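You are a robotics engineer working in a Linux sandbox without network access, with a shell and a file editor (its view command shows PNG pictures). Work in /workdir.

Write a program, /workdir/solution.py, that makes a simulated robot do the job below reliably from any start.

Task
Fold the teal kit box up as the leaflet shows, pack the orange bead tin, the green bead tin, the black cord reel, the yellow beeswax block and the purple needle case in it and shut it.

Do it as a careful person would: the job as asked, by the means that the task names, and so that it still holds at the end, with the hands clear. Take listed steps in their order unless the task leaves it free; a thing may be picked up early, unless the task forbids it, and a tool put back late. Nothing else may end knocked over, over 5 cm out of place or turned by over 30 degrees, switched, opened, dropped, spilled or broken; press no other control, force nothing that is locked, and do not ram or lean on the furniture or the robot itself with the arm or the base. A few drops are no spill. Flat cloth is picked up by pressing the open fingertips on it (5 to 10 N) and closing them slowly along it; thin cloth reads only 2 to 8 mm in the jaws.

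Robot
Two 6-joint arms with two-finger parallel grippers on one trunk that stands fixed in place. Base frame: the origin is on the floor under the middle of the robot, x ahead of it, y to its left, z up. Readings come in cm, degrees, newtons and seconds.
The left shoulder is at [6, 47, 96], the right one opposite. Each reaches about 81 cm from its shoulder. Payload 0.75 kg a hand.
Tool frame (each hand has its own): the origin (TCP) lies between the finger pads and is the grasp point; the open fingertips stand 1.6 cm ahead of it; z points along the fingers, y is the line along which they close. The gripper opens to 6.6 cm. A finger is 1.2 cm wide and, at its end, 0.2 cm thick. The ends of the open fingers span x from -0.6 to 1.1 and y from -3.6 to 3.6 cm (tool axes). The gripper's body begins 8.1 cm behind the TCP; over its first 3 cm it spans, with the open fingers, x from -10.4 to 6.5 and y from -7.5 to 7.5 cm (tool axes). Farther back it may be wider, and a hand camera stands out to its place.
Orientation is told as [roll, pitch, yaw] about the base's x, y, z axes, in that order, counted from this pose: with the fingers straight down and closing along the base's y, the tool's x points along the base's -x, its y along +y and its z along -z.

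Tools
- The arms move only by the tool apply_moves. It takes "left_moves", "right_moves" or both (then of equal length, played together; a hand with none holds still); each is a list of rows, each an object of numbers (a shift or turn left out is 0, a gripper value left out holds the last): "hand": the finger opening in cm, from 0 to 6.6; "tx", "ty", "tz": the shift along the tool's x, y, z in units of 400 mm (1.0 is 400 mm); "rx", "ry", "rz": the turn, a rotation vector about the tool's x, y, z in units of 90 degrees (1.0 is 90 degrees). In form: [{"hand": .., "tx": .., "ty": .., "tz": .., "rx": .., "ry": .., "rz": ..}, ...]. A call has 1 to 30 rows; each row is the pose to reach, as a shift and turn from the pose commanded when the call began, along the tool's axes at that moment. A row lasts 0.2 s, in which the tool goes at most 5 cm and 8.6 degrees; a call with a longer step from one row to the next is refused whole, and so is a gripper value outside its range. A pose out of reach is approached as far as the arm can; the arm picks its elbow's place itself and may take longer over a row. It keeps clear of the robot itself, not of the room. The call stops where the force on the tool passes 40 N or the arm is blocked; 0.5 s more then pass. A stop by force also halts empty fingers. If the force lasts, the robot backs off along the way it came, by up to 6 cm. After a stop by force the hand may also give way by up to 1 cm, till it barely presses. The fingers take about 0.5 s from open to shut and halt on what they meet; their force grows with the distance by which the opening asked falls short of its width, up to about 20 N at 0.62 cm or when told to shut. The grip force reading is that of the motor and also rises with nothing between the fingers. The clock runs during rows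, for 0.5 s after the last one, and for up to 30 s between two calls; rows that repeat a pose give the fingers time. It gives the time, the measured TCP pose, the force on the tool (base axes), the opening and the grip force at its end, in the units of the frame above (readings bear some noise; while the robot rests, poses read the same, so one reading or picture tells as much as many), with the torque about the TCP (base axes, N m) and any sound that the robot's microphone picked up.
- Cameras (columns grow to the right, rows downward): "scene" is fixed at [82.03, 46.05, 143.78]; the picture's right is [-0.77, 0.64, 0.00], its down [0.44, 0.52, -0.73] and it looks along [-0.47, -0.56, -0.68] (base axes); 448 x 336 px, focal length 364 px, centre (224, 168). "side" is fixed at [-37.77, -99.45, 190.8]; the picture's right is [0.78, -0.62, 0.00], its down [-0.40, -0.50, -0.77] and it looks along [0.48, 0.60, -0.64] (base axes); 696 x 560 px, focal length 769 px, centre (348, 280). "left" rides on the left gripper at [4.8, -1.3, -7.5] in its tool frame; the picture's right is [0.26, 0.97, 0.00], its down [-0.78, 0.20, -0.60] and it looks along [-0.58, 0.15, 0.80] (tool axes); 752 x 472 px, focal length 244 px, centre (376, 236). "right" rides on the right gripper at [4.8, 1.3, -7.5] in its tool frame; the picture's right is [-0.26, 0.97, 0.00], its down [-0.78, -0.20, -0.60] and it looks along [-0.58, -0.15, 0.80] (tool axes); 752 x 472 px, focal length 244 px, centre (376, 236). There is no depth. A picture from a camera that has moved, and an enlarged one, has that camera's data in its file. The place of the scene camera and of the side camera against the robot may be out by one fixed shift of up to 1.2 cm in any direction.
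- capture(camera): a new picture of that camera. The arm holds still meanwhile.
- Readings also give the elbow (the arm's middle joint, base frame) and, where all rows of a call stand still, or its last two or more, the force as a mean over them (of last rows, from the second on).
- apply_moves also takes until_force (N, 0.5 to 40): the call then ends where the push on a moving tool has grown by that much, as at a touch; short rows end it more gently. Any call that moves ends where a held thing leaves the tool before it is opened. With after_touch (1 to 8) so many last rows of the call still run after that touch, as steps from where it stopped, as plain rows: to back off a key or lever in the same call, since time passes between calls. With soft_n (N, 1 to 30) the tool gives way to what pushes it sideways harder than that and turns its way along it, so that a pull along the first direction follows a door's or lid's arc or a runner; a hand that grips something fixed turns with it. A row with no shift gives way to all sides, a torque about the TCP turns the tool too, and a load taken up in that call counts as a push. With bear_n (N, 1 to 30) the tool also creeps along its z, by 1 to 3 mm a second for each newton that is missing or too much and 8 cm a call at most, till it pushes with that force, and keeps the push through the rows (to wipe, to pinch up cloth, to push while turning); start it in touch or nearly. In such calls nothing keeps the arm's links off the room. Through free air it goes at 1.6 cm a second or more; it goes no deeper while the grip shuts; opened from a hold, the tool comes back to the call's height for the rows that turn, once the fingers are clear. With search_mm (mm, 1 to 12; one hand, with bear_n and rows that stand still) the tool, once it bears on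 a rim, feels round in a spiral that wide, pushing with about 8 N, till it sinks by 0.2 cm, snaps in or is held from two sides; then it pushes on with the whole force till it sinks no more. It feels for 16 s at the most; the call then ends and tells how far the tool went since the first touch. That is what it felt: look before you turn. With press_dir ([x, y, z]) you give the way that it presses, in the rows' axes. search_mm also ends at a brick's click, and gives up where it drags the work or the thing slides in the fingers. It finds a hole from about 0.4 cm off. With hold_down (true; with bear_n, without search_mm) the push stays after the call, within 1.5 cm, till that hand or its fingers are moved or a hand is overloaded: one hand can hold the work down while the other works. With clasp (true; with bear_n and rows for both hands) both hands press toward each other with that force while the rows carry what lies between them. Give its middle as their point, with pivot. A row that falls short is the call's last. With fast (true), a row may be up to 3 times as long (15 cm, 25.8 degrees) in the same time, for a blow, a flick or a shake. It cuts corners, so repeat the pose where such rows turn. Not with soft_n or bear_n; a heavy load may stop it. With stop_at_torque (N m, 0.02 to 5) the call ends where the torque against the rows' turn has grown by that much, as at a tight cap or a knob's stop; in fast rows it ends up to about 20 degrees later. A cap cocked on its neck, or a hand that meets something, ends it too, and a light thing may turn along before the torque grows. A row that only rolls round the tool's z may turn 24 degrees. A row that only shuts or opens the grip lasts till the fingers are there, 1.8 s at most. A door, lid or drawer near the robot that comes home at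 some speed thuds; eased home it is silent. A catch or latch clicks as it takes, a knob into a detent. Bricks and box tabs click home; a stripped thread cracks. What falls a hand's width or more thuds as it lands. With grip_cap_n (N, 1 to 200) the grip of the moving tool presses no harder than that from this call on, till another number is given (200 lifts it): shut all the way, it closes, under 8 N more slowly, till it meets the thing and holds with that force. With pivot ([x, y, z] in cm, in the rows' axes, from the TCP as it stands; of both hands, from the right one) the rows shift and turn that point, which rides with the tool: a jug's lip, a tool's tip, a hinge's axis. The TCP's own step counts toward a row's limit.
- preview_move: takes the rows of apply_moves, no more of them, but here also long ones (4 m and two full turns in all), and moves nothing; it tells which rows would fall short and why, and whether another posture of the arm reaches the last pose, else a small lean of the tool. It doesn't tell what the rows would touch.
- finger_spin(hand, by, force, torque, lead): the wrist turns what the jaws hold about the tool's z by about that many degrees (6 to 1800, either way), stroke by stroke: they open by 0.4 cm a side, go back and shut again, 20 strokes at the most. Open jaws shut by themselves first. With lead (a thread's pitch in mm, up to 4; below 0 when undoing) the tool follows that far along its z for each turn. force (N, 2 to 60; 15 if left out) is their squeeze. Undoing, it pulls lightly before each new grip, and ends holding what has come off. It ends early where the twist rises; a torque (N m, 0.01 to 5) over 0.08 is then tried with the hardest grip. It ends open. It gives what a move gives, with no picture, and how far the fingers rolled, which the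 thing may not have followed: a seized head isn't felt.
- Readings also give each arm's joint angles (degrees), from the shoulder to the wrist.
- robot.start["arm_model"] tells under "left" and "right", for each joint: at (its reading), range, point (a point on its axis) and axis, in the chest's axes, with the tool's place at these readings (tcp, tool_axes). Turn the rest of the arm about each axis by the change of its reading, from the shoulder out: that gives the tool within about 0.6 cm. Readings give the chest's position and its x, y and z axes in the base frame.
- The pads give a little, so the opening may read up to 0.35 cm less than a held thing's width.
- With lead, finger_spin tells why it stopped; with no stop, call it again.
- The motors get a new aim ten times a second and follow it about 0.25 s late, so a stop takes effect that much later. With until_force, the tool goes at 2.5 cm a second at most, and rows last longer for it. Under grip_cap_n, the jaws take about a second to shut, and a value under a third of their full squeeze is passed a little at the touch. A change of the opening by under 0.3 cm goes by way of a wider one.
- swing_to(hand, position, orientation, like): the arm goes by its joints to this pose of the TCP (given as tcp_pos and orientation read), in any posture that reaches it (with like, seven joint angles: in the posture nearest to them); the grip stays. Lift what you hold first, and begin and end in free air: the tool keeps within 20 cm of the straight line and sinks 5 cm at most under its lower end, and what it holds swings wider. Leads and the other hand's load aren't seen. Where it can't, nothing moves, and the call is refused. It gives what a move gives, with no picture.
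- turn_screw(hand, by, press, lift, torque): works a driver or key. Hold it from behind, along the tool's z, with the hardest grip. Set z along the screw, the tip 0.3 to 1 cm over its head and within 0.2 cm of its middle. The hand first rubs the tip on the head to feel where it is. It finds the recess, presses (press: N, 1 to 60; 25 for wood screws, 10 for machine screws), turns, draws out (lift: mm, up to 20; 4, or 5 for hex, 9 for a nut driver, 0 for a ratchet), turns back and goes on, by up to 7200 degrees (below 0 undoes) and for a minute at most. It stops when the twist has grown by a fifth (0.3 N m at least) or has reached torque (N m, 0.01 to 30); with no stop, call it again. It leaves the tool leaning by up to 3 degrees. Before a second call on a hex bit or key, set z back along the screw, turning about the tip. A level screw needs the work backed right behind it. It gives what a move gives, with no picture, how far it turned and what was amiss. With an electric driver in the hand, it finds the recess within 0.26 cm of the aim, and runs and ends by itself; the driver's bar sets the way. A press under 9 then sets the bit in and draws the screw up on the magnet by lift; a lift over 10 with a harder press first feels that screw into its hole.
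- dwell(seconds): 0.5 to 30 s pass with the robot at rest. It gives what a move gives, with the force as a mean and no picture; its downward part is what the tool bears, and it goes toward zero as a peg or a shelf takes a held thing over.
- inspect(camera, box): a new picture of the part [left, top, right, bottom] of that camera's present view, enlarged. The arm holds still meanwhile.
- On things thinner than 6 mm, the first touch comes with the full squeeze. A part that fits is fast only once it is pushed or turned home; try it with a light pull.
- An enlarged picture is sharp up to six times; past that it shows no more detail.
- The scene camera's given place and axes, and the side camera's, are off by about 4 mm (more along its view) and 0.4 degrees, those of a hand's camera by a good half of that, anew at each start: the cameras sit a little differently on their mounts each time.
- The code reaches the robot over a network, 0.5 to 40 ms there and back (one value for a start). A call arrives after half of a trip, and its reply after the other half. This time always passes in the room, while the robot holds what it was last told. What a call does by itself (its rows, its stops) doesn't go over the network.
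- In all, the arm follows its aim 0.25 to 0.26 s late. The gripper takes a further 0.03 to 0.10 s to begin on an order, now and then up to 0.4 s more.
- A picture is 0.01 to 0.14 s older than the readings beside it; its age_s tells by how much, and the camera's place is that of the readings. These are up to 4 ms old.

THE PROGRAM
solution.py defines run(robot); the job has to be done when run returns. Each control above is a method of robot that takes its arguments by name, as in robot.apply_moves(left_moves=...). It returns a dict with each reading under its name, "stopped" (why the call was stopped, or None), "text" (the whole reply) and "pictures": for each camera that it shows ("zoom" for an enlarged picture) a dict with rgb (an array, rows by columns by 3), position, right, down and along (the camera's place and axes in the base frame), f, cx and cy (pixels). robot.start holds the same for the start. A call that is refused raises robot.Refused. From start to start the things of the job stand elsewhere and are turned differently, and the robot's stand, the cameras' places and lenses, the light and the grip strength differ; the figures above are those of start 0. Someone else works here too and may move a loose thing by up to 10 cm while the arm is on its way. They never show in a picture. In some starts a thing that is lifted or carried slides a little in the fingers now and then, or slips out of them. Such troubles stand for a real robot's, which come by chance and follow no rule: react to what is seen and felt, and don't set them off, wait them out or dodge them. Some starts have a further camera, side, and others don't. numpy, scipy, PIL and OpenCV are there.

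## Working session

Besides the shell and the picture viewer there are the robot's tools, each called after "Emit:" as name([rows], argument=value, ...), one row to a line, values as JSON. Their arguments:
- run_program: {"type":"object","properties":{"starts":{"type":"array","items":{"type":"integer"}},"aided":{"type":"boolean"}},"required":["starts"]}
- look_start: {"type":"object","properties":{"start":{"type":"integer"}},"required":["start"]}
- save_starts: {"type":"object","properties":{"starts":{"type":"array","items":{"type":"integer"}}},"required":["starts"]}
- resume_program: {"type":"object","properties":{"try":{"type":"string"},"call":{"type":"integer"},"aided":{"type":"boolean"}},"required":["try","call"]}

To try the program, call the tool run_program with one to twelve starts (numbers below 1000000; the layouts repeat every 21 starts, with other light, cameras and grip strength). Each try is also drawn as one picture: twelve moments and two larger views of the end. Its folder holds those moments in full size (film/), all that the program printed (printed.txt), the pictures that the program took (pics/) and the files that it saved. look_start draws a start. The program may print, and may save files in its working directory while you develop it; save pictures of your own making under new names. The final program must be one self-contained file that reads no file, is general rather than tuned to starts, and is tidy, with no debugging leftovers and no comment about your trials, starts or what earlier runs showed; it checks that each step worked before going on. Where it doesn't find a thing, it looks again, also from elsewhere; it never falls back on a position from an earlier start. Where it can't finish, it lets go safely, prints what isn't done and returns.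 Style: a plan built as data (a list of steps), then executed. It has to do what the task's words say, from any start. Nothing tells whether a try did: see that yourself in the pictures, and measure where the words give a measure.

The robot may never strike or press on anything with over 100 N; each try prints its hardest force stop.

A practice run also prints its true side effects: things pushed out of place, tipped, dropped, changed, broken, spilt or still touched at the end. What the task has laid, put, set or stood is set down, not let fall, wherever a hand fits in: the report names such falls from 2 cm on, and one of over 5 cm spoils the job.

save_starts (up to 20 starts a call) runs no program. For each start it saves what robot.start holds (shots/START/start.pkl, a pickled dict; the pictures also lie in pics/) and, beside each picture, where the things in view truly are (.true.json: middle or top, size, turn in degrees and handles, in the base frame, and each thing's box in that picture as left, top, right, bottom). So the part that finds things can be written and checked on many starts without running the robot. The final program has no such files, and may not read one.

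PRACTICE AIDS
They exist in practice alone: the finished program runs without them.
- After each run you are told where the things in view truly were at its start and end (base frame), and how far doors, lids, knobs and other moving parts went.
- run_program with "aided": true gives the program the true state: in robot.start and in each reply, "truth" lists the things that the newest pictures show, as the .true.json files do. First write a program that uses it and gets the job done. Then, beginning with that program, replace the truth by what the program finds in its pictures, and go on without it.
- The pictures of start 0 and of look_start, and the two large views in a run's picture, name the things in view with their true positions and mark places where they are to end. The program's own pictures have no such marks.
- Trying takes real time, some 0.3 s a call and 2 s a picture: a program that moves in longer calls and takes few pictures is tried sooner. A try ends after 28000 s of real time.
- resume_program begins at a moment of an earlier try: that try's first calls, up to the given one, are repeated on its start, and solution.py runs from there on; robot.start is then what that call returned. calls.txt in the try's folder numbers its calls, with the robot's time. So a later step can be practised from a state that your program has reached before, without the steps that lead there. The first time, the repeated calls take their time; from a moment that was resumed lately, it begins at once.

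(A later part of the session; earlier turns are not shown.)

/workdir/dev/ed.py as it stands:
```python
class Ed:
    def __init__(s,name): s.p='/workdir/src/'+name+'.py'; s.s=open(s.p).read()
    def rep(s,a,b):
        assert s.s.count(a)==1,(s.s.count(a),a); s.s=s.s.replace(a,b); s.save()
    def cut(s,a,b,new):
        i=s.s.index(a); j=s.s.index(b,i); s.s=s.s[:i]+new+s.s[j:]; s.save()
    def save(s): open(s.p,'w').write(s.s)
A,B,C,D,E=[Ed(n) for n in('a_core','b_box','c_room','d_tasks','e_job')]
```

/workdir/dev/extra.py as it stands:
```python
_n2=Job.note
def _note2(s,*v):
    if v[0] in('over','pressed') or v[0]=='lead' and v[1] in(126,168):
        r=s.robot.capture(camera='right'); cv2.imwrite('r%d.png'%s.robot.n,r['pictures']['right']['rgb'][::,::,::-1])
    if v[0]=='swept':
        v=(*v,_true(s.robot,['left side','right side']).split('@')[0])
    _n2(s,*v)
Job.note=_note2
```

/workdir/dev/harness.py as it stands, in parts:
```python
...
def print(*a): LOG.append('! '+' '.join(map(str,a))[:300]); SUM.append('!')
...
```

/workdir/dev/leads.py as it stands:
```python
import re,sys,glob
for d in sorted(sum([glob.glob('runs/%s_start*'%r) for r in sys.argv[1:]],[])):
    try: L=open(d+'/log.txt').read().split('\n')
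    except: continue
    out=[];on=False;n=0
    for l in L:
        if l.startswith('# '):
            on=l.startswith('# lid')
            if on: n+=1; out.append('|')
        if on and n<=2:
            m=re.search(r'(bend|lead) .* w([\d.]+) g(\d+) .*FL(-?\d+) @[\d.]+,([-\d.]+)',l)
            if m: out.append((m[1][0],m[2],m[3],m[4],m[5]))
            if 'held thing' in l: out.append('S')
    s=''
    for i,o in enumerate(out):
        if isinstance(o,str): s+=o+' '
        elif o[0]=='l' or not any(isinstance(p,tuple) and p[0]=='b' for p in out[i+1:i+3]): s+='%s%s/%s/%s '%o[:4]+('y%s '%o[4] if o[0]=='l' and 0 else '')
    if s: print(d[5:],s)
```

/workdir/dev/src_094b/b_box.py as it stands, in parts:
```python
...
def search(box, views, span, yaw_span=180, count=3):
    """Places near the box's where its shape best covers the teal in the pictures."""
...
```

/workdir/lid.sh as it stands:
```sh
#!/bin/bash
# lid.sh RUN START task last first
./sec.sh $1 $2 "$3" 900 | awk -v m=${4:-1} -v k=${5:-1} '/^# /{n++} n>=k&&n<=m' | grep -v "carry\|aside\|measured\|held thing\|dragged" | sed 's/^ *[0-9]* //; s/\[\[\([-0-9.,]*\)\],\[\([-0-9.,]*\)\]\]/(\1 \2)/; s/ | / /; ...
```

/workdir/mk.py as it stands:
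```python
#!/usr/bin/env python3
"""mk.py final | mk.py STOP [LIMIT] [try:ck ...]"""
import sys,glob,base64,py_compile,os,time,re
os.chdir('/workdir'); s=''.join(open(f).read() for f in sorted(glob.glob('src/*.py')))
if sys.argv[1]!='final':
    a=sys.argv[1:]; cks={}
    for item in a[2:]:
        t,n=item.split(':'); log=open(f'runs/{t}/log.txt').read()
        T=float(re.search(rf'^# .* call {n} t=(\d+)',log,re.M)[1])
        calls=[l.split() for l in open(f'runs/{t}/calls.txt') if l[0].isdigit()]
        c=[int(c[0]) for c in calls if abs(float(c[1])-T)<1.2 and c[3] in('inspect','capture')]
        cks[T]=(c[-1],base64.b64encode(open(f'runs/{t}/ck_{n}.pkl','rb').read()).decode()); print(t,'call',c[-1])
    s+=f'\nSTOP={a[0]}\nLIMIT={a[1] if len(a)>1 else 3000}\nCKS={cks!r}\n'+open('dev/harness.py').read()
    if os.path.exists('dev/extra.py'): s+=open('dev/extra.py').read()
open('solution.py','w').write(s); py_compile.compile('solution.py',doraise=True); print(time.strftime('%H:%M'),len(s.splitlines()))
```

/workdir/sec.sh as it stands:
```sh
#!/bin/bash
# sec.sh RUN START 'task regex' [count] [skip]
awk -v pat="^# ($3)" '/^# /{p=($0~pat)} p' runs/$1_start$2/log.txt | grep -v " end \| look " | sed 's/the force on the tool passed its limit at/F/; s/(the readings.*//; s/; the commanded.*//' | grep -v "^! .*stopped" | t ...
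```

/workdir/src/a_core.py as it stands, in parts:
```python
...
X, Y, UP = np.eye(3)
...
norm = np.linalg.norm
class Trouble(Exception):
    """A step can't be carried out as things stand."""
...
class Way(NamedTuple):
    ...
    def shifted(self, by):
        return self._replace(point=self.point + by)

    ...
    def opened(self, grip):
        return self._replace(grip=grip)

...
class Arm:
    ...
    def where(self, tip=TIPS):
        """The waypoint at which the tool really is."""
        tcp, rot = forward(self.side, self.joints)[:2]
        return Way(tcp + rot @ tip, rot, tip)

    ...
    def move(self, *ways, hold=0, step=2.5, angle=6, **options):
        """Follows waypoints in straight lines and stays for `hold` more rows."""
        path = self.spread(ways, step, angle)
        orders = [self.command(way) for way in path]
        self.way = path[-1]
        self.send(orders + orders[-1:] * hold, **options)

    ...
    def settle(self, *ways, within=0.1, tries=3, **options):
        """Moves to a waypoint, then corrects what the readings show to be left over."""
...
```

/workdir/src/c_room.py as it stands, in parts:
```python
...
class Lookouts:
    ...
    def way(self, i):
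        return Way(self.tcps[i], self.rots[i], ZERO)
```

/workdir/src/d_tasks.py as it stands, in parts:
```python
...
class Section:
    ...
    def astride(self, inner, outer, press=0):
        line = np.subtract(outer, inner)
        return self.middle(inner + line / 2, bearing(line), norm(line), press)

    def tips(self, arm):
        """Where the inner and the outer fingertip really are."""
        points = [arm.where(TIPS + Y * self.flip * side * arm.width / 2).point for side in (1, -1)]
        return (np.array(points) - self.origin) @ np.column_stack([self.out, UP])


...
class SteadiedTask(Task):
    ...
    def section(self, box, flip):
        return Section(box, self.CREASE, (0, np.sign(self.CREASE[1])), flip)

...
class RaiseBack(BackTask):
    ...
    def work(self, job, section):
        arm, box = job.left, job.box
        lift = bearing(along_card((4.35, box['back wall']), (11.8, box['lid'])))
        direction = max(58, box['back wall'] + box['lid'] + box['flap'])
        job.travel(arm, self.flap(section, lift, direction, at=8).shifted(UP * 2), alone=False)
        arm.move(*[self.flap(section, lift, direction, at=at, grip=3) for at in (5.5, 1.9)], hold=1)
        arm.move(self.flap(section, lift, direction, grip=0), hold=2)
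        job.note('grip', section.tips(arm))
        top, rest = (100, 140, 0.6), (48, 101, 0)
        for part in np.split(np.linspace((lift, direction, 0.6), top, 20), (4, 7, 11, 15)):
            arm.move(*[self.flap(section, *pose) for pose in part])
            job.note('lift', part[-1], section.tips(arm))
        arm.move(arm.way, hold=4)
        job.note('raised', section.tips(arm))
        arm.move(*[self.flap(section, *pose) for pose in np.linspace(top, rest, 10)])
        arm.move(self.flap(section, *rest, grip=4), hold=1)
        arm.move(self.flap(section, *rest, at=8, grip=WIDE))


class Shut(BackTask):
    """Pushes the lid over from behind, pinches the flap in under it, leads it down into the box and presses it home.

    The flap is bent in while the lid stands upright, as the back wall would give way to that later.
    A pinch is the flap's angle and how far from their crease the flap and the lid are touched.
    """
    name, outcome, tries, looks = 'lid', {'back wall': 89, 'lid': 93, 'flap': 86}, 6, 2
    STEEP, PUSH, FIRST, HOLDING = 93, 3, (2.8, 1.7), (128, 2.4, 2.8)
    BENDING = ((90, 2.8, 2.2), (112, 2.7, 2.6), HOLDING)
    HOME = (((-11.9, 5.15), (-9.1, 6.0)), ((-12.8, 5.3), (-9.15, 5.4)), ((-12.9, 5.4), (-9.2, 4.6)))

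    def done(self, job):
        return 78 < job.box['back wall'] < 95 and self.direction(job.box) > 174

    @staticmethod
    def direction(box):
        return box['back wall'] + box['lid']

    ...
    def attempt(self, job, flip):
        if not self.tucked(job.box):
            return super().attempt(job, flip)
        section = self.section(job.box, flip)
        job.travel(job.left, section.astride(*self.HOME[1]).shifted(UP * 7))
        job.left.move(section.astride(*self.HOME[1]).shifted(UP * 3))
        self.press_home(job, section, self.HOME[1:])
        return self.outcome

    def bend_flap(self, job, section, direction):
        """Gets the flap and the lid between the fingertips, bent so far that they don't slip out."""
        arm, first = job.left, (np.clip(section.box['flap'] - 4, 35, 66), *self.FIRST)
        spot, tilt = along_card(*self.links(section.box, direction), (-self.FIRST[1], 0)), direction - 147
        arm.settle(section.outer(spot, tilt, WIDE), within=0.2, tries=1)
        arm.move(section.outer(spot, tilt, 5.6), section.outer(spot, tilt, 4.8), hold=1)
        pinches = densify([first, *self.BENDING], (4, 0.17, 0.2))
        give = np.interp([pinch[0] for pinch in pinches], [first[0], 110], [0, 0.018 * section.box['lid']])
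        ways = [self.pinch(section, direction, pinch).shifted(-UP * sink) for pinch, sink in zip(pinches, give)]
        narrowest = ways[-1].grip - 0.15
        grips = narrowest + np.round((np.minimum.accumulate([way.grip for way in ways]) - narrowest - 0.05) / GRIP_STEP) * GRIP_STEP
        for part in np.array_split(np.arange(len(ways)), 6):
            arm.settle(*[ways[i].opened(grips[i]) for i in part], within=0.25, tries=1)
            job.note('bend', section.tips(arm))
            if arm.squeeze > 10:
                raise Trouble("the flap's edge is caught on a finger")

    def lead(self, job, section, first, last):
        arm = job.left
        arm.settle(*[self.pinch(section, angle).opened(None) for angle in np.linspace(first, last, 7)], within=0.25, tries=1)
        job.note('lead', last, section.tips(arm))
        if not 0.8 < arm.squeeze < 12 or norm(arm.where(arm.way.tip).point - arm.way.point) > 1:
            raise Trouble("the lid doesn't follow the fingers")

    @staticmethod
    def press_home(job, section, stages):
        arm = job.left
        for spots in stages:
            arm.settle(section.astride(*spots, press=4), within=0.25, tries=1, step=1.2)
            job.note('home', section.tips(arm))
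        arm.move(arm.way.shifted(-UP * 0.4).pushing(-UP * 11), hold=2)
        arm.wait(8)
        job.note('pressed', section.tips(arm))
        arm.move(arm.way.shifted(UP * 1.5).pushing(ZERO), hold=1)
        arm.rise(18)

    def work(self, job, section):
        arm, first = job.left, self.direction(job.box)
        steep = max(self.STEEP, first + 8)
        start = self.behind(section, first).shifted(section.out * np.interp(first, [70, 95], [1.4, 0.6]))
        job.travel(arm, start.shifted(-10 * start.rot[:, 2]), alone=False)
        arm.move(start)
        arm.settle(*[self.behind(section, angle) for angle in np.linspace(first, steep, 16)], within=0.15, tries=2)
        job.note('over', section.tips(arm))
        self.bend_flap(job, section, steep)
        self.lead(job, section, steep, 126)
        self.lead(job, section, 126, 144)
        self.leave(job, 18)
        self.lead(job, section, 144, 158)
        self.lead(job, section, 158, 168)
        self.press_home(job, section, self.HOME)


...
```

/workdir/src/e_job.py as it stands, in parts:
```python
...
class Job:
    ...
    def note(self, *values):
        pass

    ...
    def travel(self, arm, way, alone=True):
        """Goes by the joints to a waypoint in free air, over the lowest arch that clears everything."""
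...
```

```bash
cd /workdir && python3 - <<'E'
import glob,re
for d in sorted(glob.glob('runs/09[1-5]_start*')):
    try: L=open(d+'/log.txt').read().split('\n')
    except: continue
    out=[];n=0;on=False
    for l in L:
        if l.startswith('# '):
            on=l.startswith('# wall top'); n+=on
        if on and n==1:
            m=re.search(r'(shut|tilt) \[\[(.*?),(.*?)\],\[(.*?),(.*?)\]\] w(\S+) g(\S+) F(\S+?)/.*WT(-?\d+) IW(-?\d+) @(\S+)',l)
            if m: g=m.groups(); out.append('%s %s|%s,%s g%s F%s (%s,%s)'%(g[0][0],g[1],g[3],g[4],g[6],g[7],g[8],g[9]))
            if 'STOP' in l: out.append('STOP'+l.split(':')[1][:14])
    if out: print(d[5:].replace('_start',' '),'  '.join(out))
E
```

```text
091 0 s -1.87|4.29,-0.06 g12 F18 (0,-0)  t -1.84|3.94,1.75 g11 F24 (12,12)  s -1.66|4.45,-0.12 g12 F21 (1,-0)  t -1.4|2.25,3.58 g0 F29 (14,-1)
091 1 s -2.29|3.83,0.0 g11 F19 (0,-0)  t -2.25|3.53,1.78 g10 F22 (12,12)  s -2.04|4.05,-0.02 g10 F22 (1,-0)  t -1.8|1.89,3.65 g0 F29 (14,-1)
091 10 s -2.61|3.93,-0.08 g11 F19 (1,0)  t -2.6|3.56,1.79 g11 F24 (13,13)  s -2.57|3.95,-0.14 g10 F19 (1,-1)  t -1.34|2.22,3.57 g0 F34 (15,-1)
091 12 s -2.62|3.93,-0.08 g11 F19 (0,-0)  t -2.59|3.62,1.76 g10 F22 (13,12)  s -1.51|3.82,0.16 g2 F23 (0,-0)  t -1.4|2.28,3.6 g0 F34 (2,1)
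091 13 s -2.25|4.31,-0.32 g10 F17 (0,-0)  t -2.18|4.01,1.59 g10 F24 (13,12)  s -2.35|4.2,-0.31 g10 F16 (0,-0)  t -1.24|2.77,3.78 g0 F36 (15,-1)
091 14 s -1.78|4.76,-0.07 g10 F19 (0,-0)  t -1.76|4.35,1.93 g10 F25 (14,13)  s -0.98|4.96,-0.07 g9 F20 (1,-0)  t -0.23|3.38,3.77 g0 F30 (15,-1)
091 2 s -2.16|4.38,-0.16 g10 F15 (0,-0)  t -2.01|3.07,1.47 g0 F24 (1,0)  s -1.42|4.84,-0.22 g9 F18 (1,0)  t -0.57|3.12,3.56 g0 F31 (16,-1)
091 3 s -2.04|4.01,-0.13 g11 F19 (1,0)  t -2.02|3.71,1.59 g11 F24 (12,12)  s -1.81|4.21,-0.2 g11 F20 (1,-1)  t -1.75|1.96,3.51 g0 F30 (9,-1)
091 4 s -2.6|3.94,-0.14 g10 F15 (0,-0)  t -2.55|3.62,1.73 g10 F24 (13,12)  s -2.55|3.96,-0.19 g9 F20 (0,-0)  t -1.19|2.46,3.7 g0 F32 (11,-1)
091 5 s -2.3|3.81,-0.07 g11 F19 (0,0)  t -2.27|3.51,1.69 g10 F25 (12,12)  s -1.95|4.12,-0.14 g11 F19 (1,-1)  STOP the force on 
091 6 s -1.97|4.06,-0.1 g10 F18 (1,0)  t -1.93|3.78,1.6 g10 F24 (12,12)  s -1.78|4.24,-0.17 g10 F20 (1,-0)  t -1.11|2.6,3.65 g0 F28 (11,-1)
091 8 s -2.49|4.05,-0.13 g12 F18 (0,-0)  t -2.43|3.74,1.75 g11 F24 (13,12)  s -2.44|4.07,-0.16 g12 F21 (0,-0)  t -1.89|1.93,3.72 g0 F31 (6,-1)
092 15 s -2.07|4.01,-0.19 g10 F17 (0,0)  t -2.05|3.71,1.58 g10 F24 (12,12)  s -1.64|4.37,-0.17 g10 F21 (1,-0)  t -1.22|2.54,3.61 g0 F28 (11,-1)
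092 16 s -2.51|4.04,-0.12 g10 F19 (1,0)  t -2.48|3.68,1.72 g10 F20 (13,12)  s -2.51|4.01,-0.15 g10 F18 (0,-0)  t -1.31|2.35,3.53 g0 F32 (10,-1)
092 17 s -2.19|4.31,-0.16 g12 F18 (1,-0)  t -2.13|4.02,1.76 g11 F26 (13,13)  s -1.97|4.34,-0.17 g10 F21 (0,-0)  t -1.49|2.17,3.59 g0 F32 (7,-1)
092 23 s -2.25|4.29,-0.03 g9 F19 (1,-1)  t -2.19|3.9,1.98 g10 F26 (14,13)  s -1.03|4.6,-0.01 g11 F23 (1,-0)  t -0.84|2.81,3.76 g0 F29 (9,-1)
092 26 s -2.36|4.18,-0.09 g10 F18 (1,-0)  t -2.36|3.8,1.81 g10 F26 (13,13)  s -2.29|4.23,-0.13 g10 F22 (1,-0)  t -1.58|2.43,3.97 g0 F32 (16,-1)
092 4 s -2.16|4.37,-0.14 g10 F18 (1,0)  t -2.14|4.0,1.72 g10 F27 (13,13)  s -2.08|4.42,-0.19 g10 F20 (0,-0)  t -0.81|2.82,3.65 g0 F33 (11,-1)
092 7 s -2.08|3.8,-0.07 g12 F17 (0,0)  t -2.06|3.56,1.59 g9 F23 (12,11)  s -1.54|4.34,-0.07 g11 F20 (1,-0)  t -1.48|2.25,3.65 g0 F28 (12,-1)
092 9 s -2.15|4.24,-0.04 g10 F18 (1,-0)  t -2.09|3.91,1.84 g10 F26 (13,12)  s -2.02|4.33,-0.03 g10 F20 (1,-0)  t -1.31|2.67,3.99 g0 F32 (15,-1)
094 0 s -1.94|4.07,-0.0 g12 F20 (1,0)  t -1.92|3.77,1.72 g10 F24 (12,12)  s -1.68|4.3,-0.06 g11 F21 (1,-0)  t -1.61|2.04,3.59 g0 F31 (12,-1)
094 1 s -2.23|3.87,0.01 g11 F19 (1,0)  t -2.19|3.6,1.75 g11 F24 (12,12)  s -1.98|4.07,-0.03 g10 F22 (1,-0)  t -1.75|2.15,3.87 g0 F31 (12,-1)
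094 11 s -2.44|4.01,0.04 g11 F23 (0,-0)  t -2.45|3.63,1.83 g12 F24 (13,12)  s -2.43|3.95,0.02 g12 F20 (0,-0)  t -2.25|1.5,3.69 g0 F29 (3,-2)
094 15 s -2.24|4.07,-0.17 g10 F18 (0,-0)  t -2.21|3.74,1.63 g9 F24 (12,12)  s -1.94|4.31,-0.15 g9 F21 (0,-0)  t -1.03|2.7,3.61 g0 F31 (13,-1)
094 16 s -2.75|3.8,-0.18 g10 F19 (0,-0)  t -2.71|3.48,1.72 g11 F21 (13,12)  s -2.29|3.82,-0.16 g10 F19 (0,-0)  t -1.46|2.23,3.59 g0 F31 (10,-1)
094 17 s -2.01|4.49,-0.1 g13 F17 (1,0)  t -1.97|4.18,1.76 g12 F25 (13,13)  s -1.58|4.57,-0.18 g12 F22 (1,-0)  t -0.42|3.16,3.56 g0 F31 (15,-0)
094 2 s -1.81|4.49,-0.09 g10 F14 (1,-0)  t -1.75|4.13,1.82 g10 F24 (13,13)  s -1.3|4.98,-0.14 g10 F18 (1,-1)  STOP the force on 
094 5 s -2.22|3.97,-0.08 g11 F18 (0,0)  t -2.19|3.69,1.68 g10 F24 (12,12)  s -1.93|4.26,-0.16 g11 F20 (1,-0)  STOP the force on 
094 6 s -1.87|3.89,-0.13 g10 F23 (1,0)  t -1.83|3.63,1.56 g11 F24 (12,11)  s -1.47|4.3,-0.14 g9 F20 (1,-1)  t -1.39|2.4,3.65 g0 F30 (9,-1)
094 7 s -2.06|4.07,-0.09 g13 F18 (0,-0)  t -2.05|3.77,1.67 g12 F22 (12,12)  s -1.8|4.34,-0.09 g12 F21 (1,-0)  t -1.34|2.36,3.61 g0 F28 (14,-1)
095 11 s -1.82|4.39,-0.06 g12 F20 (0,-0)  t -1.82|4.07,1.71 g11 F24 (12,12)  s -1.04|4.66,-0.06 g10 F21 (0,-0)  t -1.01|2.7,3.6 g0 F32 (9,-1)
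095 15 s -2.02|4.03,-0.19 g9 F16 (0,-0)  t -2.0|3.73,1.57 g10 F24 (12,12)  s -1.59|4.46,-0.18 g10 F21 (1,-0)  t -1.2|2.57,3.58 g0 F29 (12,-1)
095 17 s -2.27|3.92,-0.12 g12 F19 (1,-0)  t -2.23|3.63,1.67 g12 F24 (12,12)  s -2.13|4.06,-0.16 g13 F20 (1,-0)  t -1.74|1.95,3.57 g0 F31 (14,-1)
095 24 s -2.3|3.85,-0.15 g10 F18 (0,0)  t -2.26|3.57,1.64 g10 F24 (12,12)  s -2.16|3.99,-0.19 g10 F20 (1,-0)  STOP the force on 
095 29 s -1.8|3.83,-0.13 g12 F23 (1,0)  t -1.73|3.63,1.51 g9 F27 (12,11)  s -1.35|4.45,-0.18 g4 F23 (1,-0)  t -1.12|2.99,3.94 g0 F32 (9,-1)
095 31 s -2.51|3.65,-0.06 g11 F18 (1,0)  t -2.48|3.34,1.77 g11 F25 (12,12)  s -2.43|3.69,-0.06 g11 F20 (1,-1)  t -1.28|2.39,3.71 g0 F33 (10,-1)
095 33 s -1.71|4.0,0.07 g9 F21 (1,0)  t -1.69|3.73,1.71 g9 F23 (12,11)  s -0.92|4.73,0.07 g11 F22 (1,-0)  t -0.88|3.16,4.16 g0 F32 (10,-1)
095 34 s -2.02|4.19,-0.21 g10 F18 (1,0)  t -1.97|3.92,1.61 g10 F24 (12,12)  s -2.0|4.19,-0.25 g10 F16 (1,-0)  t -1.03|2.71,3.57 g0 F32 (10,-1)
095 35 s -1.47|4.57,-0.17 g10 F19 (1,-0)  t -1.38|4.24,1.71 g10 F24 (13,12)  s -0.76|5.08,-0.21 g12 F26 (1,-1)  t -0.68|3.06,3.57 g0 F28 (12,-1)
095 39 s -2.41|3.84,-0.09 g10 F19 (1,-0)  t -2.37|3.52,1.74 g10 F26 (13,12)  s -2.13|4.12,-0.14 g10 F20 (1,-0)  t -1.41|2.36,3.7 g0 F30 (15,-1)
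095 40 s -1.69|4.46,-0.06 g10 F22 (1,0)  t -1.67|4.16,1.71 g9 F23 (12,12)  s -1.22|4.72,-0.07 g10 F19 (1,-0)  STOP the force on 
```

```bash
cd /workdir && python3 dev/leads.py 095 094 | cut -c1-250; ./lid.sh 095 29 'lid' 1 | cut -c1-170 | head -50; ./lid.sh 095 35 'lid' 1 | cut -c1-170 | head -50
```

```text
094_start0 | S b2.52/3/118 l2.48/3/117 l2.52/3/116 l2.52/3/112 l2.48/3/105 
094_start1 | b2.42/2/125 l2.46/2/131 l2.48/3/131 l2.47/4/131 l2.47/2/131 
094_start15 | b2.72/1/118 l2.41/2/113 l2.48/4/110 S l2.41/0/73 | b2.31/3/122 l2.41/1/114 S S l2.41/2/98 | | | 
094_start16 | b2.45/1/120 l2.47/2/129 l2.50/2/129 l2.52/3/128 l2.50/4/128 
094_start17 | b2.46/4/113 S l2.46/1/72 | b2.46/1/105 l2.46/2/99 S l2.38/0/67 | | | | 
094_start2 | b2.46/2/119 l2.50/4/126 l2.48/3/126 l2.50/3/124 l2.50/4/122 
094_start5 | b2.26/4/130 l2.34/4/136 l2.42/4/134 S l2.50/2/130 l2.54/3/129 | 
094_start6 | b2.16/4/132 l2.39/5/131 l2.13/4/134 l2.44/3/130 l2.44/3/129 
094_start7 | b2.43/1/120 l2.46/2/128 l2.50/3/127 l2.50/3/127 l2.50/3/126 
095_start11 | b2.48/2/118 l2.48/2/130 l2.50/3/129 l2.50/2/129 l2.52/3/128 
095_start15 | b2.45/2/124 l2.41/2/131 l2.45/3/131 l2.45/2/130 l2.45/3/130 
095_start17 | b2.69/1/119 S l2.26/4/133 l2.77/2/125 S l2.46/2/129 S l2.50/3/123 
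095_start24 | b2.41/2/121 S l2.44/2/119 l2.46/3/118 l2.46/3/118 l2.46/2/118 
095_start29 | b2.73/1/121 l2.21/4/140 l2.73/3/131 S l2.73/2/140 l1.92/16/158 | b2.24/2/140 l2.27/2/135 l2.19/3/129 l2.16/3/131 l2.27/2/132 | | | | 
095_start34 | b2.42/2/118 S l2.44/2/115 l2.46/2/113 l2.45/2/110 l2.44/2/106 
095_start35 | S b2.76/2/113 l2.48/2/120 l2.73/1/119 l2.17/2/100 l2.80/8/88 | b2.52/1/-25 l2.42/0/-13 | | | | 
095_start39 | b2.40/1/114 l2.44/2/120 l2.42/2/120 l2.46/2/117 l2.46/4/116 
# lid call 753 t=1246
route [34.0,16.0,0.0] 2.5 7.8 1 w6.5 g0 F1/0 BW41 LID0 FL53 @34.1,4.0,-29
hold [-0.0,-0.0,-0.3] 18.4 w3.5 g0 F18/1 BW40 LID0 FL53 @33.5,16.1,0
over (-4.9,17.9 -0.2,13.3) w6.5 g0 F2/18 BW40 LID6 FL54 @33.5,16.1,0
bend (-2.9,17.1 -0.3,14.0) w3.9 g1 F-5/17 BW40 LID6 FL71 @33.5,15.8,0
bend (-3.2,16.8 -0.3,14.1) w3.9 g0 F-3/17 BW40 LID7 FL78 @33.5,15.8,0
bend (-3.2,16.2 -0.3,14.1) w3.5 g1 F-2/16 BW40 LID7 FL90 @33.5,15.8,0
bend (-3.3,15.7 -0.5,14.0) w3.2 g1 F1/17 BW40 LID8 FL99 @33.5,15.8,0
bend (-3.0,15.3 -0.6,13.9) w2.8 g1 F6/17 BW40 LID8 FL112 @33.5,15.8,0
bend (-2.5,14.9 -0.1,13.5) w2.7 g1 F4/18 BW40 LID7 FL121 @33.5,15.8,0
lead 126 (-7.2,11.6 -5.0,11.7) w2.2 g4 F1/18 BW40 LID32 FL140 @33.5,15.8,0
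lead 144 (-9.4,9.0 -6.8,9.9) w2.7 g3 F2/18 BW40 LID49 FL131 @33.5,15.8,0
lead 158 (-10.7,6.7 -8.4,8.2) w2.7 g2 F2/-3 BW40 LID63 FL140 @33.7,14.4,1
lead 168 (-10.4,5.1 -9.0,6.4) w1.9 g16 F4/-4 BW40 LID74 FL158 @33.7,14.3,1
! lid: the lid doesn't follow the fingers
= est BW48 LID42 FL88 LS90 LF90 LB103 LW99 RS90 RF90 RB103 RW94 @34.4,11.0,11
= tru BW50 LID41 FL89 LS90 LF90 LB103 LW99 RS90 RF90 RB103 RW95 @33.8,11.1,11
# lid call 832 t=1381
route [34.0,16.0,0.0] 2.5 8.8 1 w6.5 g0 F-4/-0 BW38 LID-0 FL55 @33.2,2.6,-32
hold [-0.0,0.2,-0.0] 20.0 w3.5 g0 F20/-2 BW38 LID-0 FL55 @33.7,15.6,-1
over (-5.0,17.9 -0.3,13.4) w6.6 g0 F2/18 BW38 LID6 FL55 @33.7,15.3,-2
bend (-2.8,17.0 -0.2,14.0) w4.0 g0 F-4/18 BW38 LID6 FL72 @33.7,15.3,-2
bend (-3.3,16.7 -0.3,14.1) w4.0 g0 F-4/17 BW38 LID7 FL77 @33.7,15.3,-2
bend (-3.3,16.0 -0.2,14.0) w3.6 g0 F-3/19 BW38 LID8 FL90 @33.7,15.3,-2
bend (-3.1,15.7 -0.3,14.0) w3.2 g1 F2/18 BW38 LID8 FL97 @33.7,15.3,-2
bend (-2.7,15.0 -0.5,13.7) w2.5 g3 F2/18 BW38 LID9 FL117 @33.7,15.3,-2
bend (-2.7,15.2 -0.3,13.7) w2.7 g2 F2/21 BW38 LID7 FL113 @33.7,15.3,-2
lead 126 (-8.0,12.0 -5.5,12.0) w2.4 g2 F3/21 BW38 LID34 FL120 @33.7,15.3,-2
lead 144 (-9.8,9.1 -7.3,10.0) w2.7 g1 F3/20 BW38 LID52 FL119 @33.7,15.3,-2
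lead 158 (-10.3,6.8 -8.5,8.0) w2.1 g2 F3/-4 BW38 LID68 FL100 @33.9,16.5,-2
lead 168 (-10.8,5.5 -8.8,7.4) w2.8 g8 F19/-2 BW38 LID72 FL88 @33.9,16.7,-3
home (-12.3,4.2 -9.3,5.1) w3.1 g5 F10/-3 BW38 LID85 FL35 @33.9,16.3,-3
home (-12.8,4.6 -9.2,4.6) w3.6 g1 F6/-2 BW38 LID88 FL4 @33.9,16.3,-3
home (-12.8,5.3 -9.3,4.5) w3.6 g1 F17/-2 BW38 LID89 FL-14 @33.9,16.3,-3
pressed (-12.8,5.2 -9.3,4.4) w3.6 g0 F31/-3 BW38 LID90 FL-20 @33.9,16.3,-3
= est BW50 LID55 FL6 LS90 LF90 LB92 LW96 RS90 RF90 RB91 RW97 @34.0,16.2,-2
= tru BW52 LID54 FL4 LS90 LF90 LB102 LW99 RS90 RF90 RB92 RW98 @33.9,16.2,-2
```

```bash
cd /workdir && grep -h "lead 168\| home " runs/09[45]_start*/log.txt | sed 's/^ *[0-9]* //' | cut -c1-110 | awk '/lead/{n=0} {if(n<2) print; n++}' | head -60; ./lid.sh 094 17 'lid' 3 | cut -c1-150 | head -60
```

```text
lead 168 [[-10.78,4.8],[-8.99,6.52]] w2.48 g3 F3/-4 | BW40 LID78 FL105 @33.4,20.1,-1 t0
home [[-11.88,4.67],[-9.11,5.52]] w2.90 g0 F-4/-4 | BW40 LID88 FL90 @33.3,19.5,1 t0
lead 168 [[-10.67,4.84],[-8.88,6.55]] w2.47 g2 F3/-4 | BW38 LID77 FL131 @34.4,15.8,-1 t0
home [[-11.93,4.88],[-9.1,5.74]] w2.96 g0 F-2/-3 | BW38 LID85 FL92 @34.4,16.0,-1 t0
lead 168 [[-10.67,4.82],[-8.93,6.49]] w2.41 g2 F2/-3 | BW46 LID82 FL112 @34.5,16.0,-1 t0
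home [[-11.9,4.77],[-9.11,5.62]] w2.92 g0 F-2/-4 | BW46 LID87 FL90 @34.4,16.0,0 t0
lead 168 [[-10.75,4.77],[-8.95,6.5]] w2.50 g4 F3/-4 | BW37 LID79 FL128 @35.7,12.4,-10 t0
home [[-11.88,4.72],[-9.08,5.56]] w2.93 g1 F-2/-4 | BW37 LID88 FL90 @35.8,12.4,-10 t0
lead 168 [[-10.04,4.87],[-8.33,6.52]] w2.38 g0 F3/0 | BW34 LID107 FL71 @37.9,15.4,-3 t0
lead 168 [[-9.14,4.66],[-7.38,6.31]] w2.42 g2 F5/-3 | BW36 LID114 FL90 @37.9,14.4,-4 t0
home [[-11.86,4.71],[-9.03,5.57]] w2.96 g1 F-1/-3 | BW36 LID113 FL71 @37.7,13.7,-4 t0
lead 168 [[-10.55,4.78],[-8.75,6.52]] w2.50 g4 F4/-4 | BW40 LID76 FL122 @34.6,15.1,-9 t0
home [[-11.86,4.59],[-9.09,5.45]] w2.90 g0 F-4/-3 | BW40 LID89 FL90 @34.5,14.9,-9 t0
lead 168 [[-11.03,4.85],[-9.18,6.59]] w2.54 g3 F3/-3 | BW38 LID79 FL129 @34.1,15.0,0 t0
home [[-11.83,4.74],[-9.0,5.6]] w2.96 g1 F-2/-3 | BW38 LID87 FL94 @34.1,15.4,0 t0
lead 168 [[-10.68,4.84],[-8.91,6.53]] w2.44 g3 F3/-3 | BW40 LID78 FL129 @35.7,14.6,0 t0
home [[-11.86,4.74],[-9.05,5.6]] w2.94 g0 F-3/-3 | BW40 LID86 FL91 @35.7,14.7,0 t0
lead 168 [[-10.54,4.68],[-8.75,6.42]] w2.50 g3 F3/-4 | BW38 LID77 FL126 @34.8,13.6,-10 t0
home [[-11.88,4.63],[-9.12,5.47]] w2.88 g0 F-4/-5 | BW38 LID89 FL90 @34.8,13.5,-10 t0
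lead 168 [[-10.71,4.66],[-8.89,6.4]] w2.52 g3 F4/-4 | BW40 LID79 FL128 @37.6,15.7,-11 t0
home [[-11.73,4.68],[-8.98,5.52]] w2.88 g0 F-3/-3 | BW40 LID89 FL89 @37.8,16.0,-11 t0
lead 168 [[-10.67,4.79],[-8.9,6.48]] w2.45 g3 F3/-5 | BW39 LID76 FL130 @34.0,10.8,-11 t0
home [[-11.46,4.51],[-8.64,5.42]] w2.96 g0 F-4/-4 | BW39 LID87 FL91 @34.0,11.2,-12 t0
lead 168 [[-10.7,4.89],[-8.89,6.61]] w2.50 g3 F4/-0 | BW40 LID78 FL123 @33.9,16.1,-1 t0
home [[-11.82,4.78],[-9.03,5.64]] w2.92 g0 F-4/1 | BW40 LID86 FL92 @33.9,16.3,-1 t0
lead 168 [[-10.64,4.81],[-8.87,6.52]] w2.46 g2 F3/-3 | BW38 LID81 FL118 @33.4,16.2,-1 t0
home [[-11.83,4.67],[-9.06,5.54]] w2.91 g0 F-4/-4 | BW38 LID89 FL90 @33.4,16.2,0 t0
lead 168 [[-10.47,5.15],[-9.09,6.48]] w1.92 g16 F4/-4 | BW40 LID74 FL158 @33.7,14.3,1 t0
lead 168 [[-10.69,4.98],[-9.05,6.55]] w2.27 g2 F3/-3 | BW50 LID76 FL132 @33.7,15.9,0 t0
home [[-11.96,4.9],[-9.19,5.74]] w2.89 g0 F-3/-4 | BW50 LID82 FL96 @33.7,16.0,-1 t0
lead 168 [[-10.57,4.88],[-8.81,6.56]] w2.43 g2 F2/-3 | BW52 LID80 FL130 @33.8,15.7,0 t0
home [[-11.91,4.84],[-9.1,5.7]] w2.94 g0 F-4/-3 | BW52 LID86 FL93 @33.8,15.9,-1 t0
lead 168 [[-10.91,5.06],[-9.11,6.74]] w2.46 g5 F3/0 | BW52 LID78 FL145 @34.0,14.2,0 t0
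home [[-12.11,4.74],[-8.98,5.69]] w3.27 g10 F-1/1 | BW52 LID85 FL127 @33.8,14.5,-2 t0
lead 168 [[-10.89,4.85],[-9.13,6.52]] w2.43 g2 F2/0 | BW52 LID78 FL148 @34.5,11.8,1 t0
home [[-12.23,5.1],[-8.87,6.12]] w3.51 g20 F10/0 | BW52 LID79 FL133 @34.2,12.2,-1 t0
lead 168 [[-10.77,4.82],[-9.0,6.51]] w2.44 g2 F3/-4 | BW41 LID77 FL106 @33.7,13.4,-11 t0
home [[-11.9,4.53],[-9.09,5.4]] w2.94 g0 F-3/-4 | BW41 LID88 FL90 @33.6,13.1,-9 t0
lead 168 [[-10.82,5.54],[-8.8,7.48]] w2.80 g8 F19/-2 | BW38 LID72 FL88 @33.9,16.7,-3 t0
home [[-12.32,4.27],[-9.33,5.12]] w3.11 g5 F10/-3 | BW38 LID85 FL35 @33.9,16.3,-3 t0
lead 168 [[-10.46,4.61],[-8.73,6.24]] w2.38 g0 F2/-3 | BW52 LID80 FL-17 @34.2,14.4,3 t0
lead 168 [[-10.69,4.73],[-8.91,6.43]] w2.46 g4 F3/-4 | BW41 LID77 FL116 @38.7,10.3,-21 t0
home [[-11.73,4.32],[-8.92,5.19]] w2.95 g0 F-3/-3 | BW41 LID89 FL90 @38.6,10.0,-20 t0
# lid call 741 t=1266
route [38.0,16.0,-10.0] 2.5 5.8 1 w6.5 g0 F-5/-0 BW31 LID20 FL50 @35.7,5.6,-20
hold [-0.2,-0.2,-0.3] 23.9 w3.4 g0 F24/1 BW31 LID20 FL50 @37.7,16.2,-11
over (-3.0,17.9 1.7,13.3) w6.5 g0 F-4/21 BW31 LID31 FL50 @37.7,16.3,-11
bend (-0.6,16.4 1.7,13.3) w3.9 g0 F-5/21 BW31 LID35 FL66 @37.7,16.3,-11
bend (-1.0,16.1 1.7,13.3) w3.9 g1 F-5/21 BW31 LID36 FL74 @37.7,16.3,-11
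bend (-1.1,15.4 1.6,13.2) w3.5 g0 F-1/21 BW31 LID38 FL87 @37.7,16.3,-11
bend (-1.2,14.8 1.7,12.9) w3.6 g0 F0/20 BW31 LID41 FL98 @37.7,16.3,-11
bend (-0.7,14.2 1.6,12.9) w2.7 g2 F0/20 BW31 LID43 FL112 @37.7,16.3,-11
bend (-0.2,14.3 1.8,13.0) w2.4 g4 F5/20 BW31 LID46 FL113 @37.7,16.3,-11
lead 126 (-7.2,12.0 -4.8,12.1) w2.4 g1 F3/21 BW31 LID65 FL72 @38.1,16.8,-10
! lid: the lid doesn't follow the fingers
= est BW32 LID35 FL65 LS90 LF90 LB103 LW98 RS90 RF90 RB103 RW98 @38.6,13.2,-1
= tru BW33 LID34 FL65 LS90 LF90 LB103 LW98 RS90 RF90 RB103 RW98 @38.3,13.5,-1
# lid call 792 t=1334
route [38.0,16.0,-10.0] 2.5 1.6 1 w6.5 g0 F-3/2 BW33 LID34 FL65 @38.3,13.5,-1
hold [-0.3,-0.2,-0.4] 23.7 w3.3 g0 F24/1 BW33 LID34 FL65 @37.8,16.3,-10
over (-2.2,17.5 2.5,12.9) w6.5 g0 F-5/21 BW33 LID42 FL65 @37.8,16.3,-10
bend (-0.4,15.5 2.5,12.7) w4.0 g1 F-5/22 BW33 LID50 FL75 @37.8,16.3,-10
bend (-0.6,15.2 2.5,12.6) w4.0 g1 F-2/21 BW33 LID50 FL81 @37.8,16.4,-10
bend (-0.5,14.5 2.5,12.4) w3.6 g0 F0/22 BW33 LID54 FL91 @37.8,16.4,-10
bend (-0.3,13.9 2.3,12.3) w3.0 g1 F-1/20 BW33 LID58 FL101 @37.8,16.4,-10
bend (0.3,13.3 2.1,12.3) w2.1 g5 F0/20 BW33 LID60 FL123 @37.8,16.4,-10
bend (0.4,13.5 2.5,12.2) w2.4 g1 F5/21 BW33 LID65 FL105 @37.8,16.4,-10
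lead 126 (-6.4,11.4 -3.9,11.5) w2.4 g2 F4/21 BW33 LID70 FL99 @37.8,16.4,-10
lead 144 (-9.1,9.3 -6.8,10.1) w2.3 g0 F1/22 BW33 LID82 FL67 @37.9,16.7,-9
! lid: the lid doesn't follow the fingers
= est BW31 LID49 FL63 LS90 LF90 LB106 LW98 RS90 RF90 RB105 RW98 @37.9,15.0,-3
= tru BW34 LID45 FL66 LS90 LF90 LB103 LW99 RS90 RF90 RB103 RW98 @37.7,15.3,-3
# lid call 847 t=1406
hold [0.0,-0.0,-0.2] 19.8 w3.5 g0 F20/2 BW34 LID45 FL66 @37.7,15.3,-3
over (-1.6,16.6 3.1,12.0) w6.5 g0 F-4/20 BW34 LID50 FL66 @37.7,15.3,-3
bend (0.1,14.9 3.0,12.1) w4.0 g0 F-4/19 BW34 LID60 FL76 @37.7,15.2,-3
bend (-0.1,14.5 3.0,12.0) w4.0 g0 F-3/19 BW34 LID60 FL84 @37.7,15.2,-3
bend (-0.0,13.8 2.9,11.7) w3.6 g0 F-2/19 BW34 LID66 FL91 @37.7,15.2,-3
bend (0.2,13.2 2.8,11.6) w3.0 g1 F-1/20 BW34 LID69 FL100 @37.7,15.2,-3
bend (0.7,12.7 2.5,11.6) w2.0 g5 F2/18 BW34 LID74 FL117 @37.7,15.2,-3
bend (1.1,12.3 3.0,11.1) w2.2 g4 F6/18 BW34 LID81 FL110 @37.7,15.2,-3
lead 126 (-5.3,10.9 -2.8,11.0) w2.5 g3 F2/18 BW34 LID79 FL110 @37.7,15.2,-3
lead 144 (-8.0,8.7 -5.7,9.5) w2.4 g2 F2/19 BW34 LID89 FL99 @37.7,15.2,-3
lead 158 (-9.4,6.9 -7.4,8.2) w2.3 g1 F2/-0 BW34 LID100 FL72 @37.9,15.4,-3
lead 168 (-10.0,4.8 -8.3,6.5) w2.3 g0 F3/0 BW34 LID107 FL71 @37.9,15.4,-3
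! lid: the lid doesn't follow the fingers
= est BW33 LID67 FL62 LS90 LF90 LB105 LW99 RS90 RF90 RB104 RW97 @38.2,14.4,-2
= tru BW36 LID64 FL66 LS90 LF90 LB104 LW99 RS90 RF90 RB104 RW98 @37.9,14.7,-2
```

```bash
cd /workdir && cat > /tmp/e2.py <<'E'
from ed import *
D.rep('''                raise Trouble("the flap's edge is caught on a finger")

    def lead(''','''                raise Trouble("the flap's edge is caught on a finger")
        arm.move(arm.way.opened(0), hold=2, grip_cap_n=self.GENTLE)
        job.note('gentle', section.tips(arm))

    def lead(''')
D.rep('''        if not 0.8 < arm.squeeze < 12 or norm(arm.where(arm.way.tip).point - arm.way.point) > 1:''',
'''        if not 1.8 < arm.width < 3.3 or norm(arm.where(arm.way.tip).point - arm.way.point) > 0.7:''')
D.rep('''        for spots in stages:
            arm.settle(section.astride(*spots, press=4), within=0.25, tries=1, step=1.2)''','''        for spots in stages:
            arm.settle(section.astride(*spots, press=4), within=0.25, tries=1, step=1.2, grip_cap_n=200 if arm.grip else Shut.GENTLE)''')
D.rep('''    STEEP, PUSH, FIRST, HOLDING = 93, 3, (2.8, 1.7), (128, 2.4, 2.8)
''','''    STEEP, PUSH, FIRST, HOLDING = 93, 3, (2.8, 1.7), (128, 2.4, 2.8)
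    GENTLE = 1.5  # a squeeze that holds the bent flap without bending it farther
''')
D.rep('''        for part in np.split(np.linspace((lift, direction, 0.6), top, 20), (4, 7, 11, 15)):''','''        for part in np.split(np.linspace((lift, direction, 0.6), top, 40), (6, 12, 18, 24, 32)):''')
E
PYTHONPATH=dev python3 /tmp/e2.py && grep -n "grip_cap_n" src/*.py | cut -c1-150; cat dev/harness.py | head -120
```

```text
src/a_core.py:341:                  step=3, hold=1, grip_cap_n=200)
src/d_tasks.py:136:            arm.bear(section.inner(pin, tilt, span).opened(edge + self.MARGIN), press=20, hold=5, grip_cap_n=12)
src/d_tasks.py:167:                 section.outer(np.add(scoop, (0, 0.2)), tilt, 1).opened(0), hold=1, grip_cap_n=200)
src/d_tasks.py:198:        arm.bear(section.inner(pin, 0, widths[0]).opened(grips[0]), press=18, hold=1, grip_cap_n=18)
src/d_tasks.py:369:        arm.move(self.pinch(section, wall, top, total), hold=2, grip_cap_n=200)
src/d_tasks.py:447:                arm.move(squeezing(-19, 3, min(7, 3 + count)), angle=4, hold=3 + count, grip_cap_n=200)
src/d_tasks.py:451:                arm.move(squeezing(-3, 0), hold=3, grip_cap_n=7)
src/d_tasks.py:455:                    arm.move(section.outer((0.05, 2), 0, 0.9).opened(0), hold=4, grip_cap_n=13)
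src/d_tasks.py:458:        arm.move(section.middle((-0.45, self.DEPTH + 0.4), 0, 4), hold=1, grip_cap_n=200)
src/d_tasks.py:590:        arm.move(arm.way.opened(0), hold=2, grip_cap_n=self.GENTLE)
src/d_tasks.py:604:            arm.settle(section.astride(*spots, press=4), within=0.25, tries=1, step=1.2, grip_cap_n=200 if arm.grip else Shut.GENTL
src/e_job.py:516:        arm.move(pick.opened(0), hold=3, grip_cap_n=12)
src/e_job.py:527:        arm.move(put.opened(width + 0.9), hold=2, grip_cap_n=200)


# ---- development harness
import time as _time, pickle as _pickle, base64 as _b64, traceback as _tb, zlib as _zlib
SHORT=dict(zip(NAMES[1:],'FW WT IW BW LID FL LS LF LB LW RS RF RB RW'.split()))
def _f(v):
    if isinstance(v,np.ndarray): return str(np.round(v,2).tolist()).replace(' ','')
    return '%.2f'%v if isinstance(v,(float,np.floating)) else str(v)
class Spy:
    def __init__(s,r): s.r,s.start,s.Refused,s.n,s.T,s.t,s.pics=r,r.start,r.Refused,CALL0[0],{},r.start.get('time',0),0; s.eat(r.start)
    def eat(s,rep):
        s.t=rep.get('time',s.t)
        for t in rep.get('truth',[]): s.T[t['name'].replace('teal kit box ','').replace('lid wing','wing').replace('lid flap','flap')]=t
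    def __getattr__(s,name):
        def f(**k):
            s.n+=1; rep=getattr(s.r,name)(**k); s.eat(rep)
            if rep.get('stopped'): LOG.append('  STOP '+rep['stopped'][:130])
            if rep.get('heard'): LOG.append('  heard '+str(rep['heard']))
            return rep
        return f
LOG=[]; CALL0=[0]
def _true(spy,names=None):
    T=spy.T
    if 'teal kit box' not in T: return ''
    b=T['teal kit box']; return ' '.join('%s%.0f'%(v,T[k]['now']) for k,v in SHORT.items() if k in T and (k in names if names else abs(T[k]['now'])>1))+' @%.1f,%.1f,%.0f t%.0f'%(*b['centre'][:2],b['yaw'],b['tilt'])
def _note(s,*v):
    a=s.active; names=list(getattr(s,'cur',Task).outcome)
    if names and names[0] in('wall top','front wall'): names=['front wall','wall top','inner wall']
    if names and names[0] in('back wall',): names=['back wall','lid','flap']
    LOG.append('  %d %s w%.2f g%.0f F%.0f/%.0f | %s'%(s.robot.n,' '.join(map(_f,v)),a.width,a.squeeze,a.reply[a.side+'_contact_force'][2],a.reply[('left','right')[a.side=='left']+'_contact_force'][2],_true(s.robot,names or ['x'])))
    open('log.txt','w').write('\n'.join(LOG))
Job.note=_note
def _state(job,plan):
    return dict(err=[a.errors for a in job.arms],box=job.box.state,things={t.name:p for t,p in job.things.items()},parked=job.parked,rightmost=job.room.rightmost,
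        clutter=_zlib.compress(np.packbits(job.room.to_clutter==0).tobytes()),edge=job.room.far_edge[0].astype(np.float16),table=job.room.table.astype(np.float16),step=len(plan),mount=[a.mount for a in job.arms],sent=[tuple(a.sent) for a in job.arms])
def _restore(job,plan,c):
    for a,e,m,sent in zip(job.arms,c['err'],c['mount'],c['sent']): a.errors=e; a.mount=m; a.take_stock(); a.sent=Way(*sent)
    job.box=Box(c['box']); job.things={t:c['things'][t.name] for t in THINGS}; job.parked=c['parked']; job.room.rightmost=c['rightmost']
    m=np.unpackbits(np.frombuffer(_zlib.decompress(c['clutter']),np.uint8))[:MAP_SHAPE[0]*MAP_SHAPE[1]].reshape(MAP_SHAPE)>0
    job.room.to_clutter=ndimage.distance_transform_edt(~m)*MAP_CELL; job.room.far_edge=np.tile(c['edge'].astype(float),(MAP_SHAPE[0],1)); job.room.table=c['table'].astype(float); job.room.usable=job.room.to_clutter>1.5
    del plan[:len(plan)-c['step']]
_attempt=Job.attempt
def _att(job,tasks):
    job.cur=tasks[0]; LOG.append('# %s call %d t=%.0f'%(tasks[0].name,job.robot.n,job.robot.t))
    open('ck_%d.pkl'%job.robot.n,'wb').write(_pickle.dumps(_state(job,job.plan)))
    try: _attempt(job,tasks)
    finally:
        LOG.append('= est '+' '.join('%s%.0f'%(v,job.box[k]) for k,v in SHORT.items() if abs(job.box[k])>1)+' @%.1f,%.1f,%.0f'%tuple(job.box.place)); LOG.append('= tru '+_true(job.robot))
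        SUM.append(SHORT.get(tasks[0].name,tasks[0].name.split()[0])+('%.0f'%job.box[tasks[0].name] if tasks[0].name in SHORT else '+' if tasks[0].done(job) else '-')); job.note('end')
    if _time.time()-T0>LIMIT: raise Trouble('dev time limit')
Job.attempt=_att
SUM=[]; T0=_time.time()
def print(*a): LOG.append('! '+' '.join(map(str,a))[:300]); SUM.append('!')
def run(robot):
    import builtins
    CK=None
    if robot.start.get('time',0)>5:
        CALL0[0],CK=CKS[min(CKS,key=lambda T:abs(T-robot.start['time']))]
        c=_pickle.loads(_b64.b64decode(CK)); robot.start['pictures']={s:dict(position=ZERO,right=X,down=Y,along=UP) for s in SHOULDER}
    job,plan=Job(Spy(robot)),make_plan(); job.plan=plan
    try:
        if CK: _restore(job,plan,c)
        else:
            job.survey(); T=job.robot.T
            LOG.append('survey '+_f(job.box.place)+' '+_true(job.robot)+' '+' '.join(_f(p[:2]-T[t.name]['centre'][:2]) for t,p in job.things.items() if t.name in T))
            cv2.imwrite('map.png',(np.exp(TopView(job.views,MAP_POINTS,job.room.bare(job.box)).light)*120*(1+0*MAP_POINTS[...,0])+100*(job.room.to_clutter==0))[::-1,::-1].clip(0,255).astype(np.uint8))
        while plan and len(make_plan())-len(plan)<STOP:
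            job.carry_out(plan[0][1],[t for _,ts in plan[1:] for t in ts]); plan.pop(0)
        open('ck_%d.pkl'%job.robot.n,'wb').write(_pickle.dumps(_state(job,plan))); LOG.append('# fin call %d t=%.0f'%(job.robot.n,job.robot.t))
    except Trouble as e: LOG.append('TROUBLE %s'%e); SUM.append('TROUBLE %s'%str(e)[:80]); job.let_go()
    except Exception: LOG.append(_tb.format_exc()); SUM.append('CRASH '+_tb.format_exc()[-200:])
    open('log.txt','w').write('\n'.join(LOG))
    builtins.print(*SUM,'| calls',job.robot.n,'t %.0f real %.0f cpu %.0f'%(job.robot.t,_time.time()-T0,_time.process_time()))
```

```bash
cd /workdir && cat > /tmp/e3.py <<'E'
from ed import *
D.rep('''    def press_home(job, section, stages):
        arm = job.left
        for spots in stages:
            arm.settle(section.astride(*spots, press=4), within=0.25, tries=1, step=1.2, grip_cap_n=200 if arm.grip else Shut.GENTLE)''',
'''    def press_home(job, section):
        arm = job.left
        for spots in Shut.HOME:
            arm.settle(section.astride(*spots, press=4), within=0.25, tries=1, step=1.2, grip_cap_n=200)''')
D.rep('''    HOME = (((-11.9, 5.15), (-9.1, 6.0)), ((-12.8, 5.3), (-9.15, 5.4)), ((-12.9, 5.4), (-9.2, 4.6)))''',
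'''    ENTERED, HOME = ((-11.9, 5.15), (-9.1, 6.0)), (((-12.8, 5.3), (-9.15, 5.4)), ((-12.9, 5.4), (-9.2, 4.6)))''')
D.rep('''        job.travel(job.left, section.astride(*self.HOME[1]).shifted(UP * 7))
        job.left.move(section.astride(*self.HOME[1]).shifted(UP * 3))
        self.press_home(job, section, self.HOME[1:])''','''        job.travel(job.left, section.astride(*self.HOME[0]).shifted(UP * 7))
        job.left.move(section.astride(*self.HOME[0]).shifted(UP * 3))
        self.press_home(job, section)''')
D.rep('''        self.press_home(job, section, self.HOME)
''','''        arm.settle(section.astride(*self.ENTERED, press=4), within=0.25, tries=1, step=1.2)
        job.note('home', section.tips(arm))
        self.press_home(job, section)
''')
E
PYTHONPATH=dev python3 /tmp/e3.py && ./mk.py 13 2800 && python3 dev/smoke.py runs/095_start11/$(ls runs/095_start11 | grep ck_ | sort -t_ -k2 -n | tail -8 | head -1) 2>&1 | tail -5
```

```text
09:51 2299
                ~~~~~~~~~~~~~^^^^^^^^^^^^^^^^^^^^^^^^^^^^^^^^^^^^^^^^^^^^^^^^^
  File "<string>", line 2195, in carry_out
Trouble: the lid doesn't stay as it should
 {} {'back wall': 3.2, 'lid': 2.7} calls 414 t 615 cpu 10 
```

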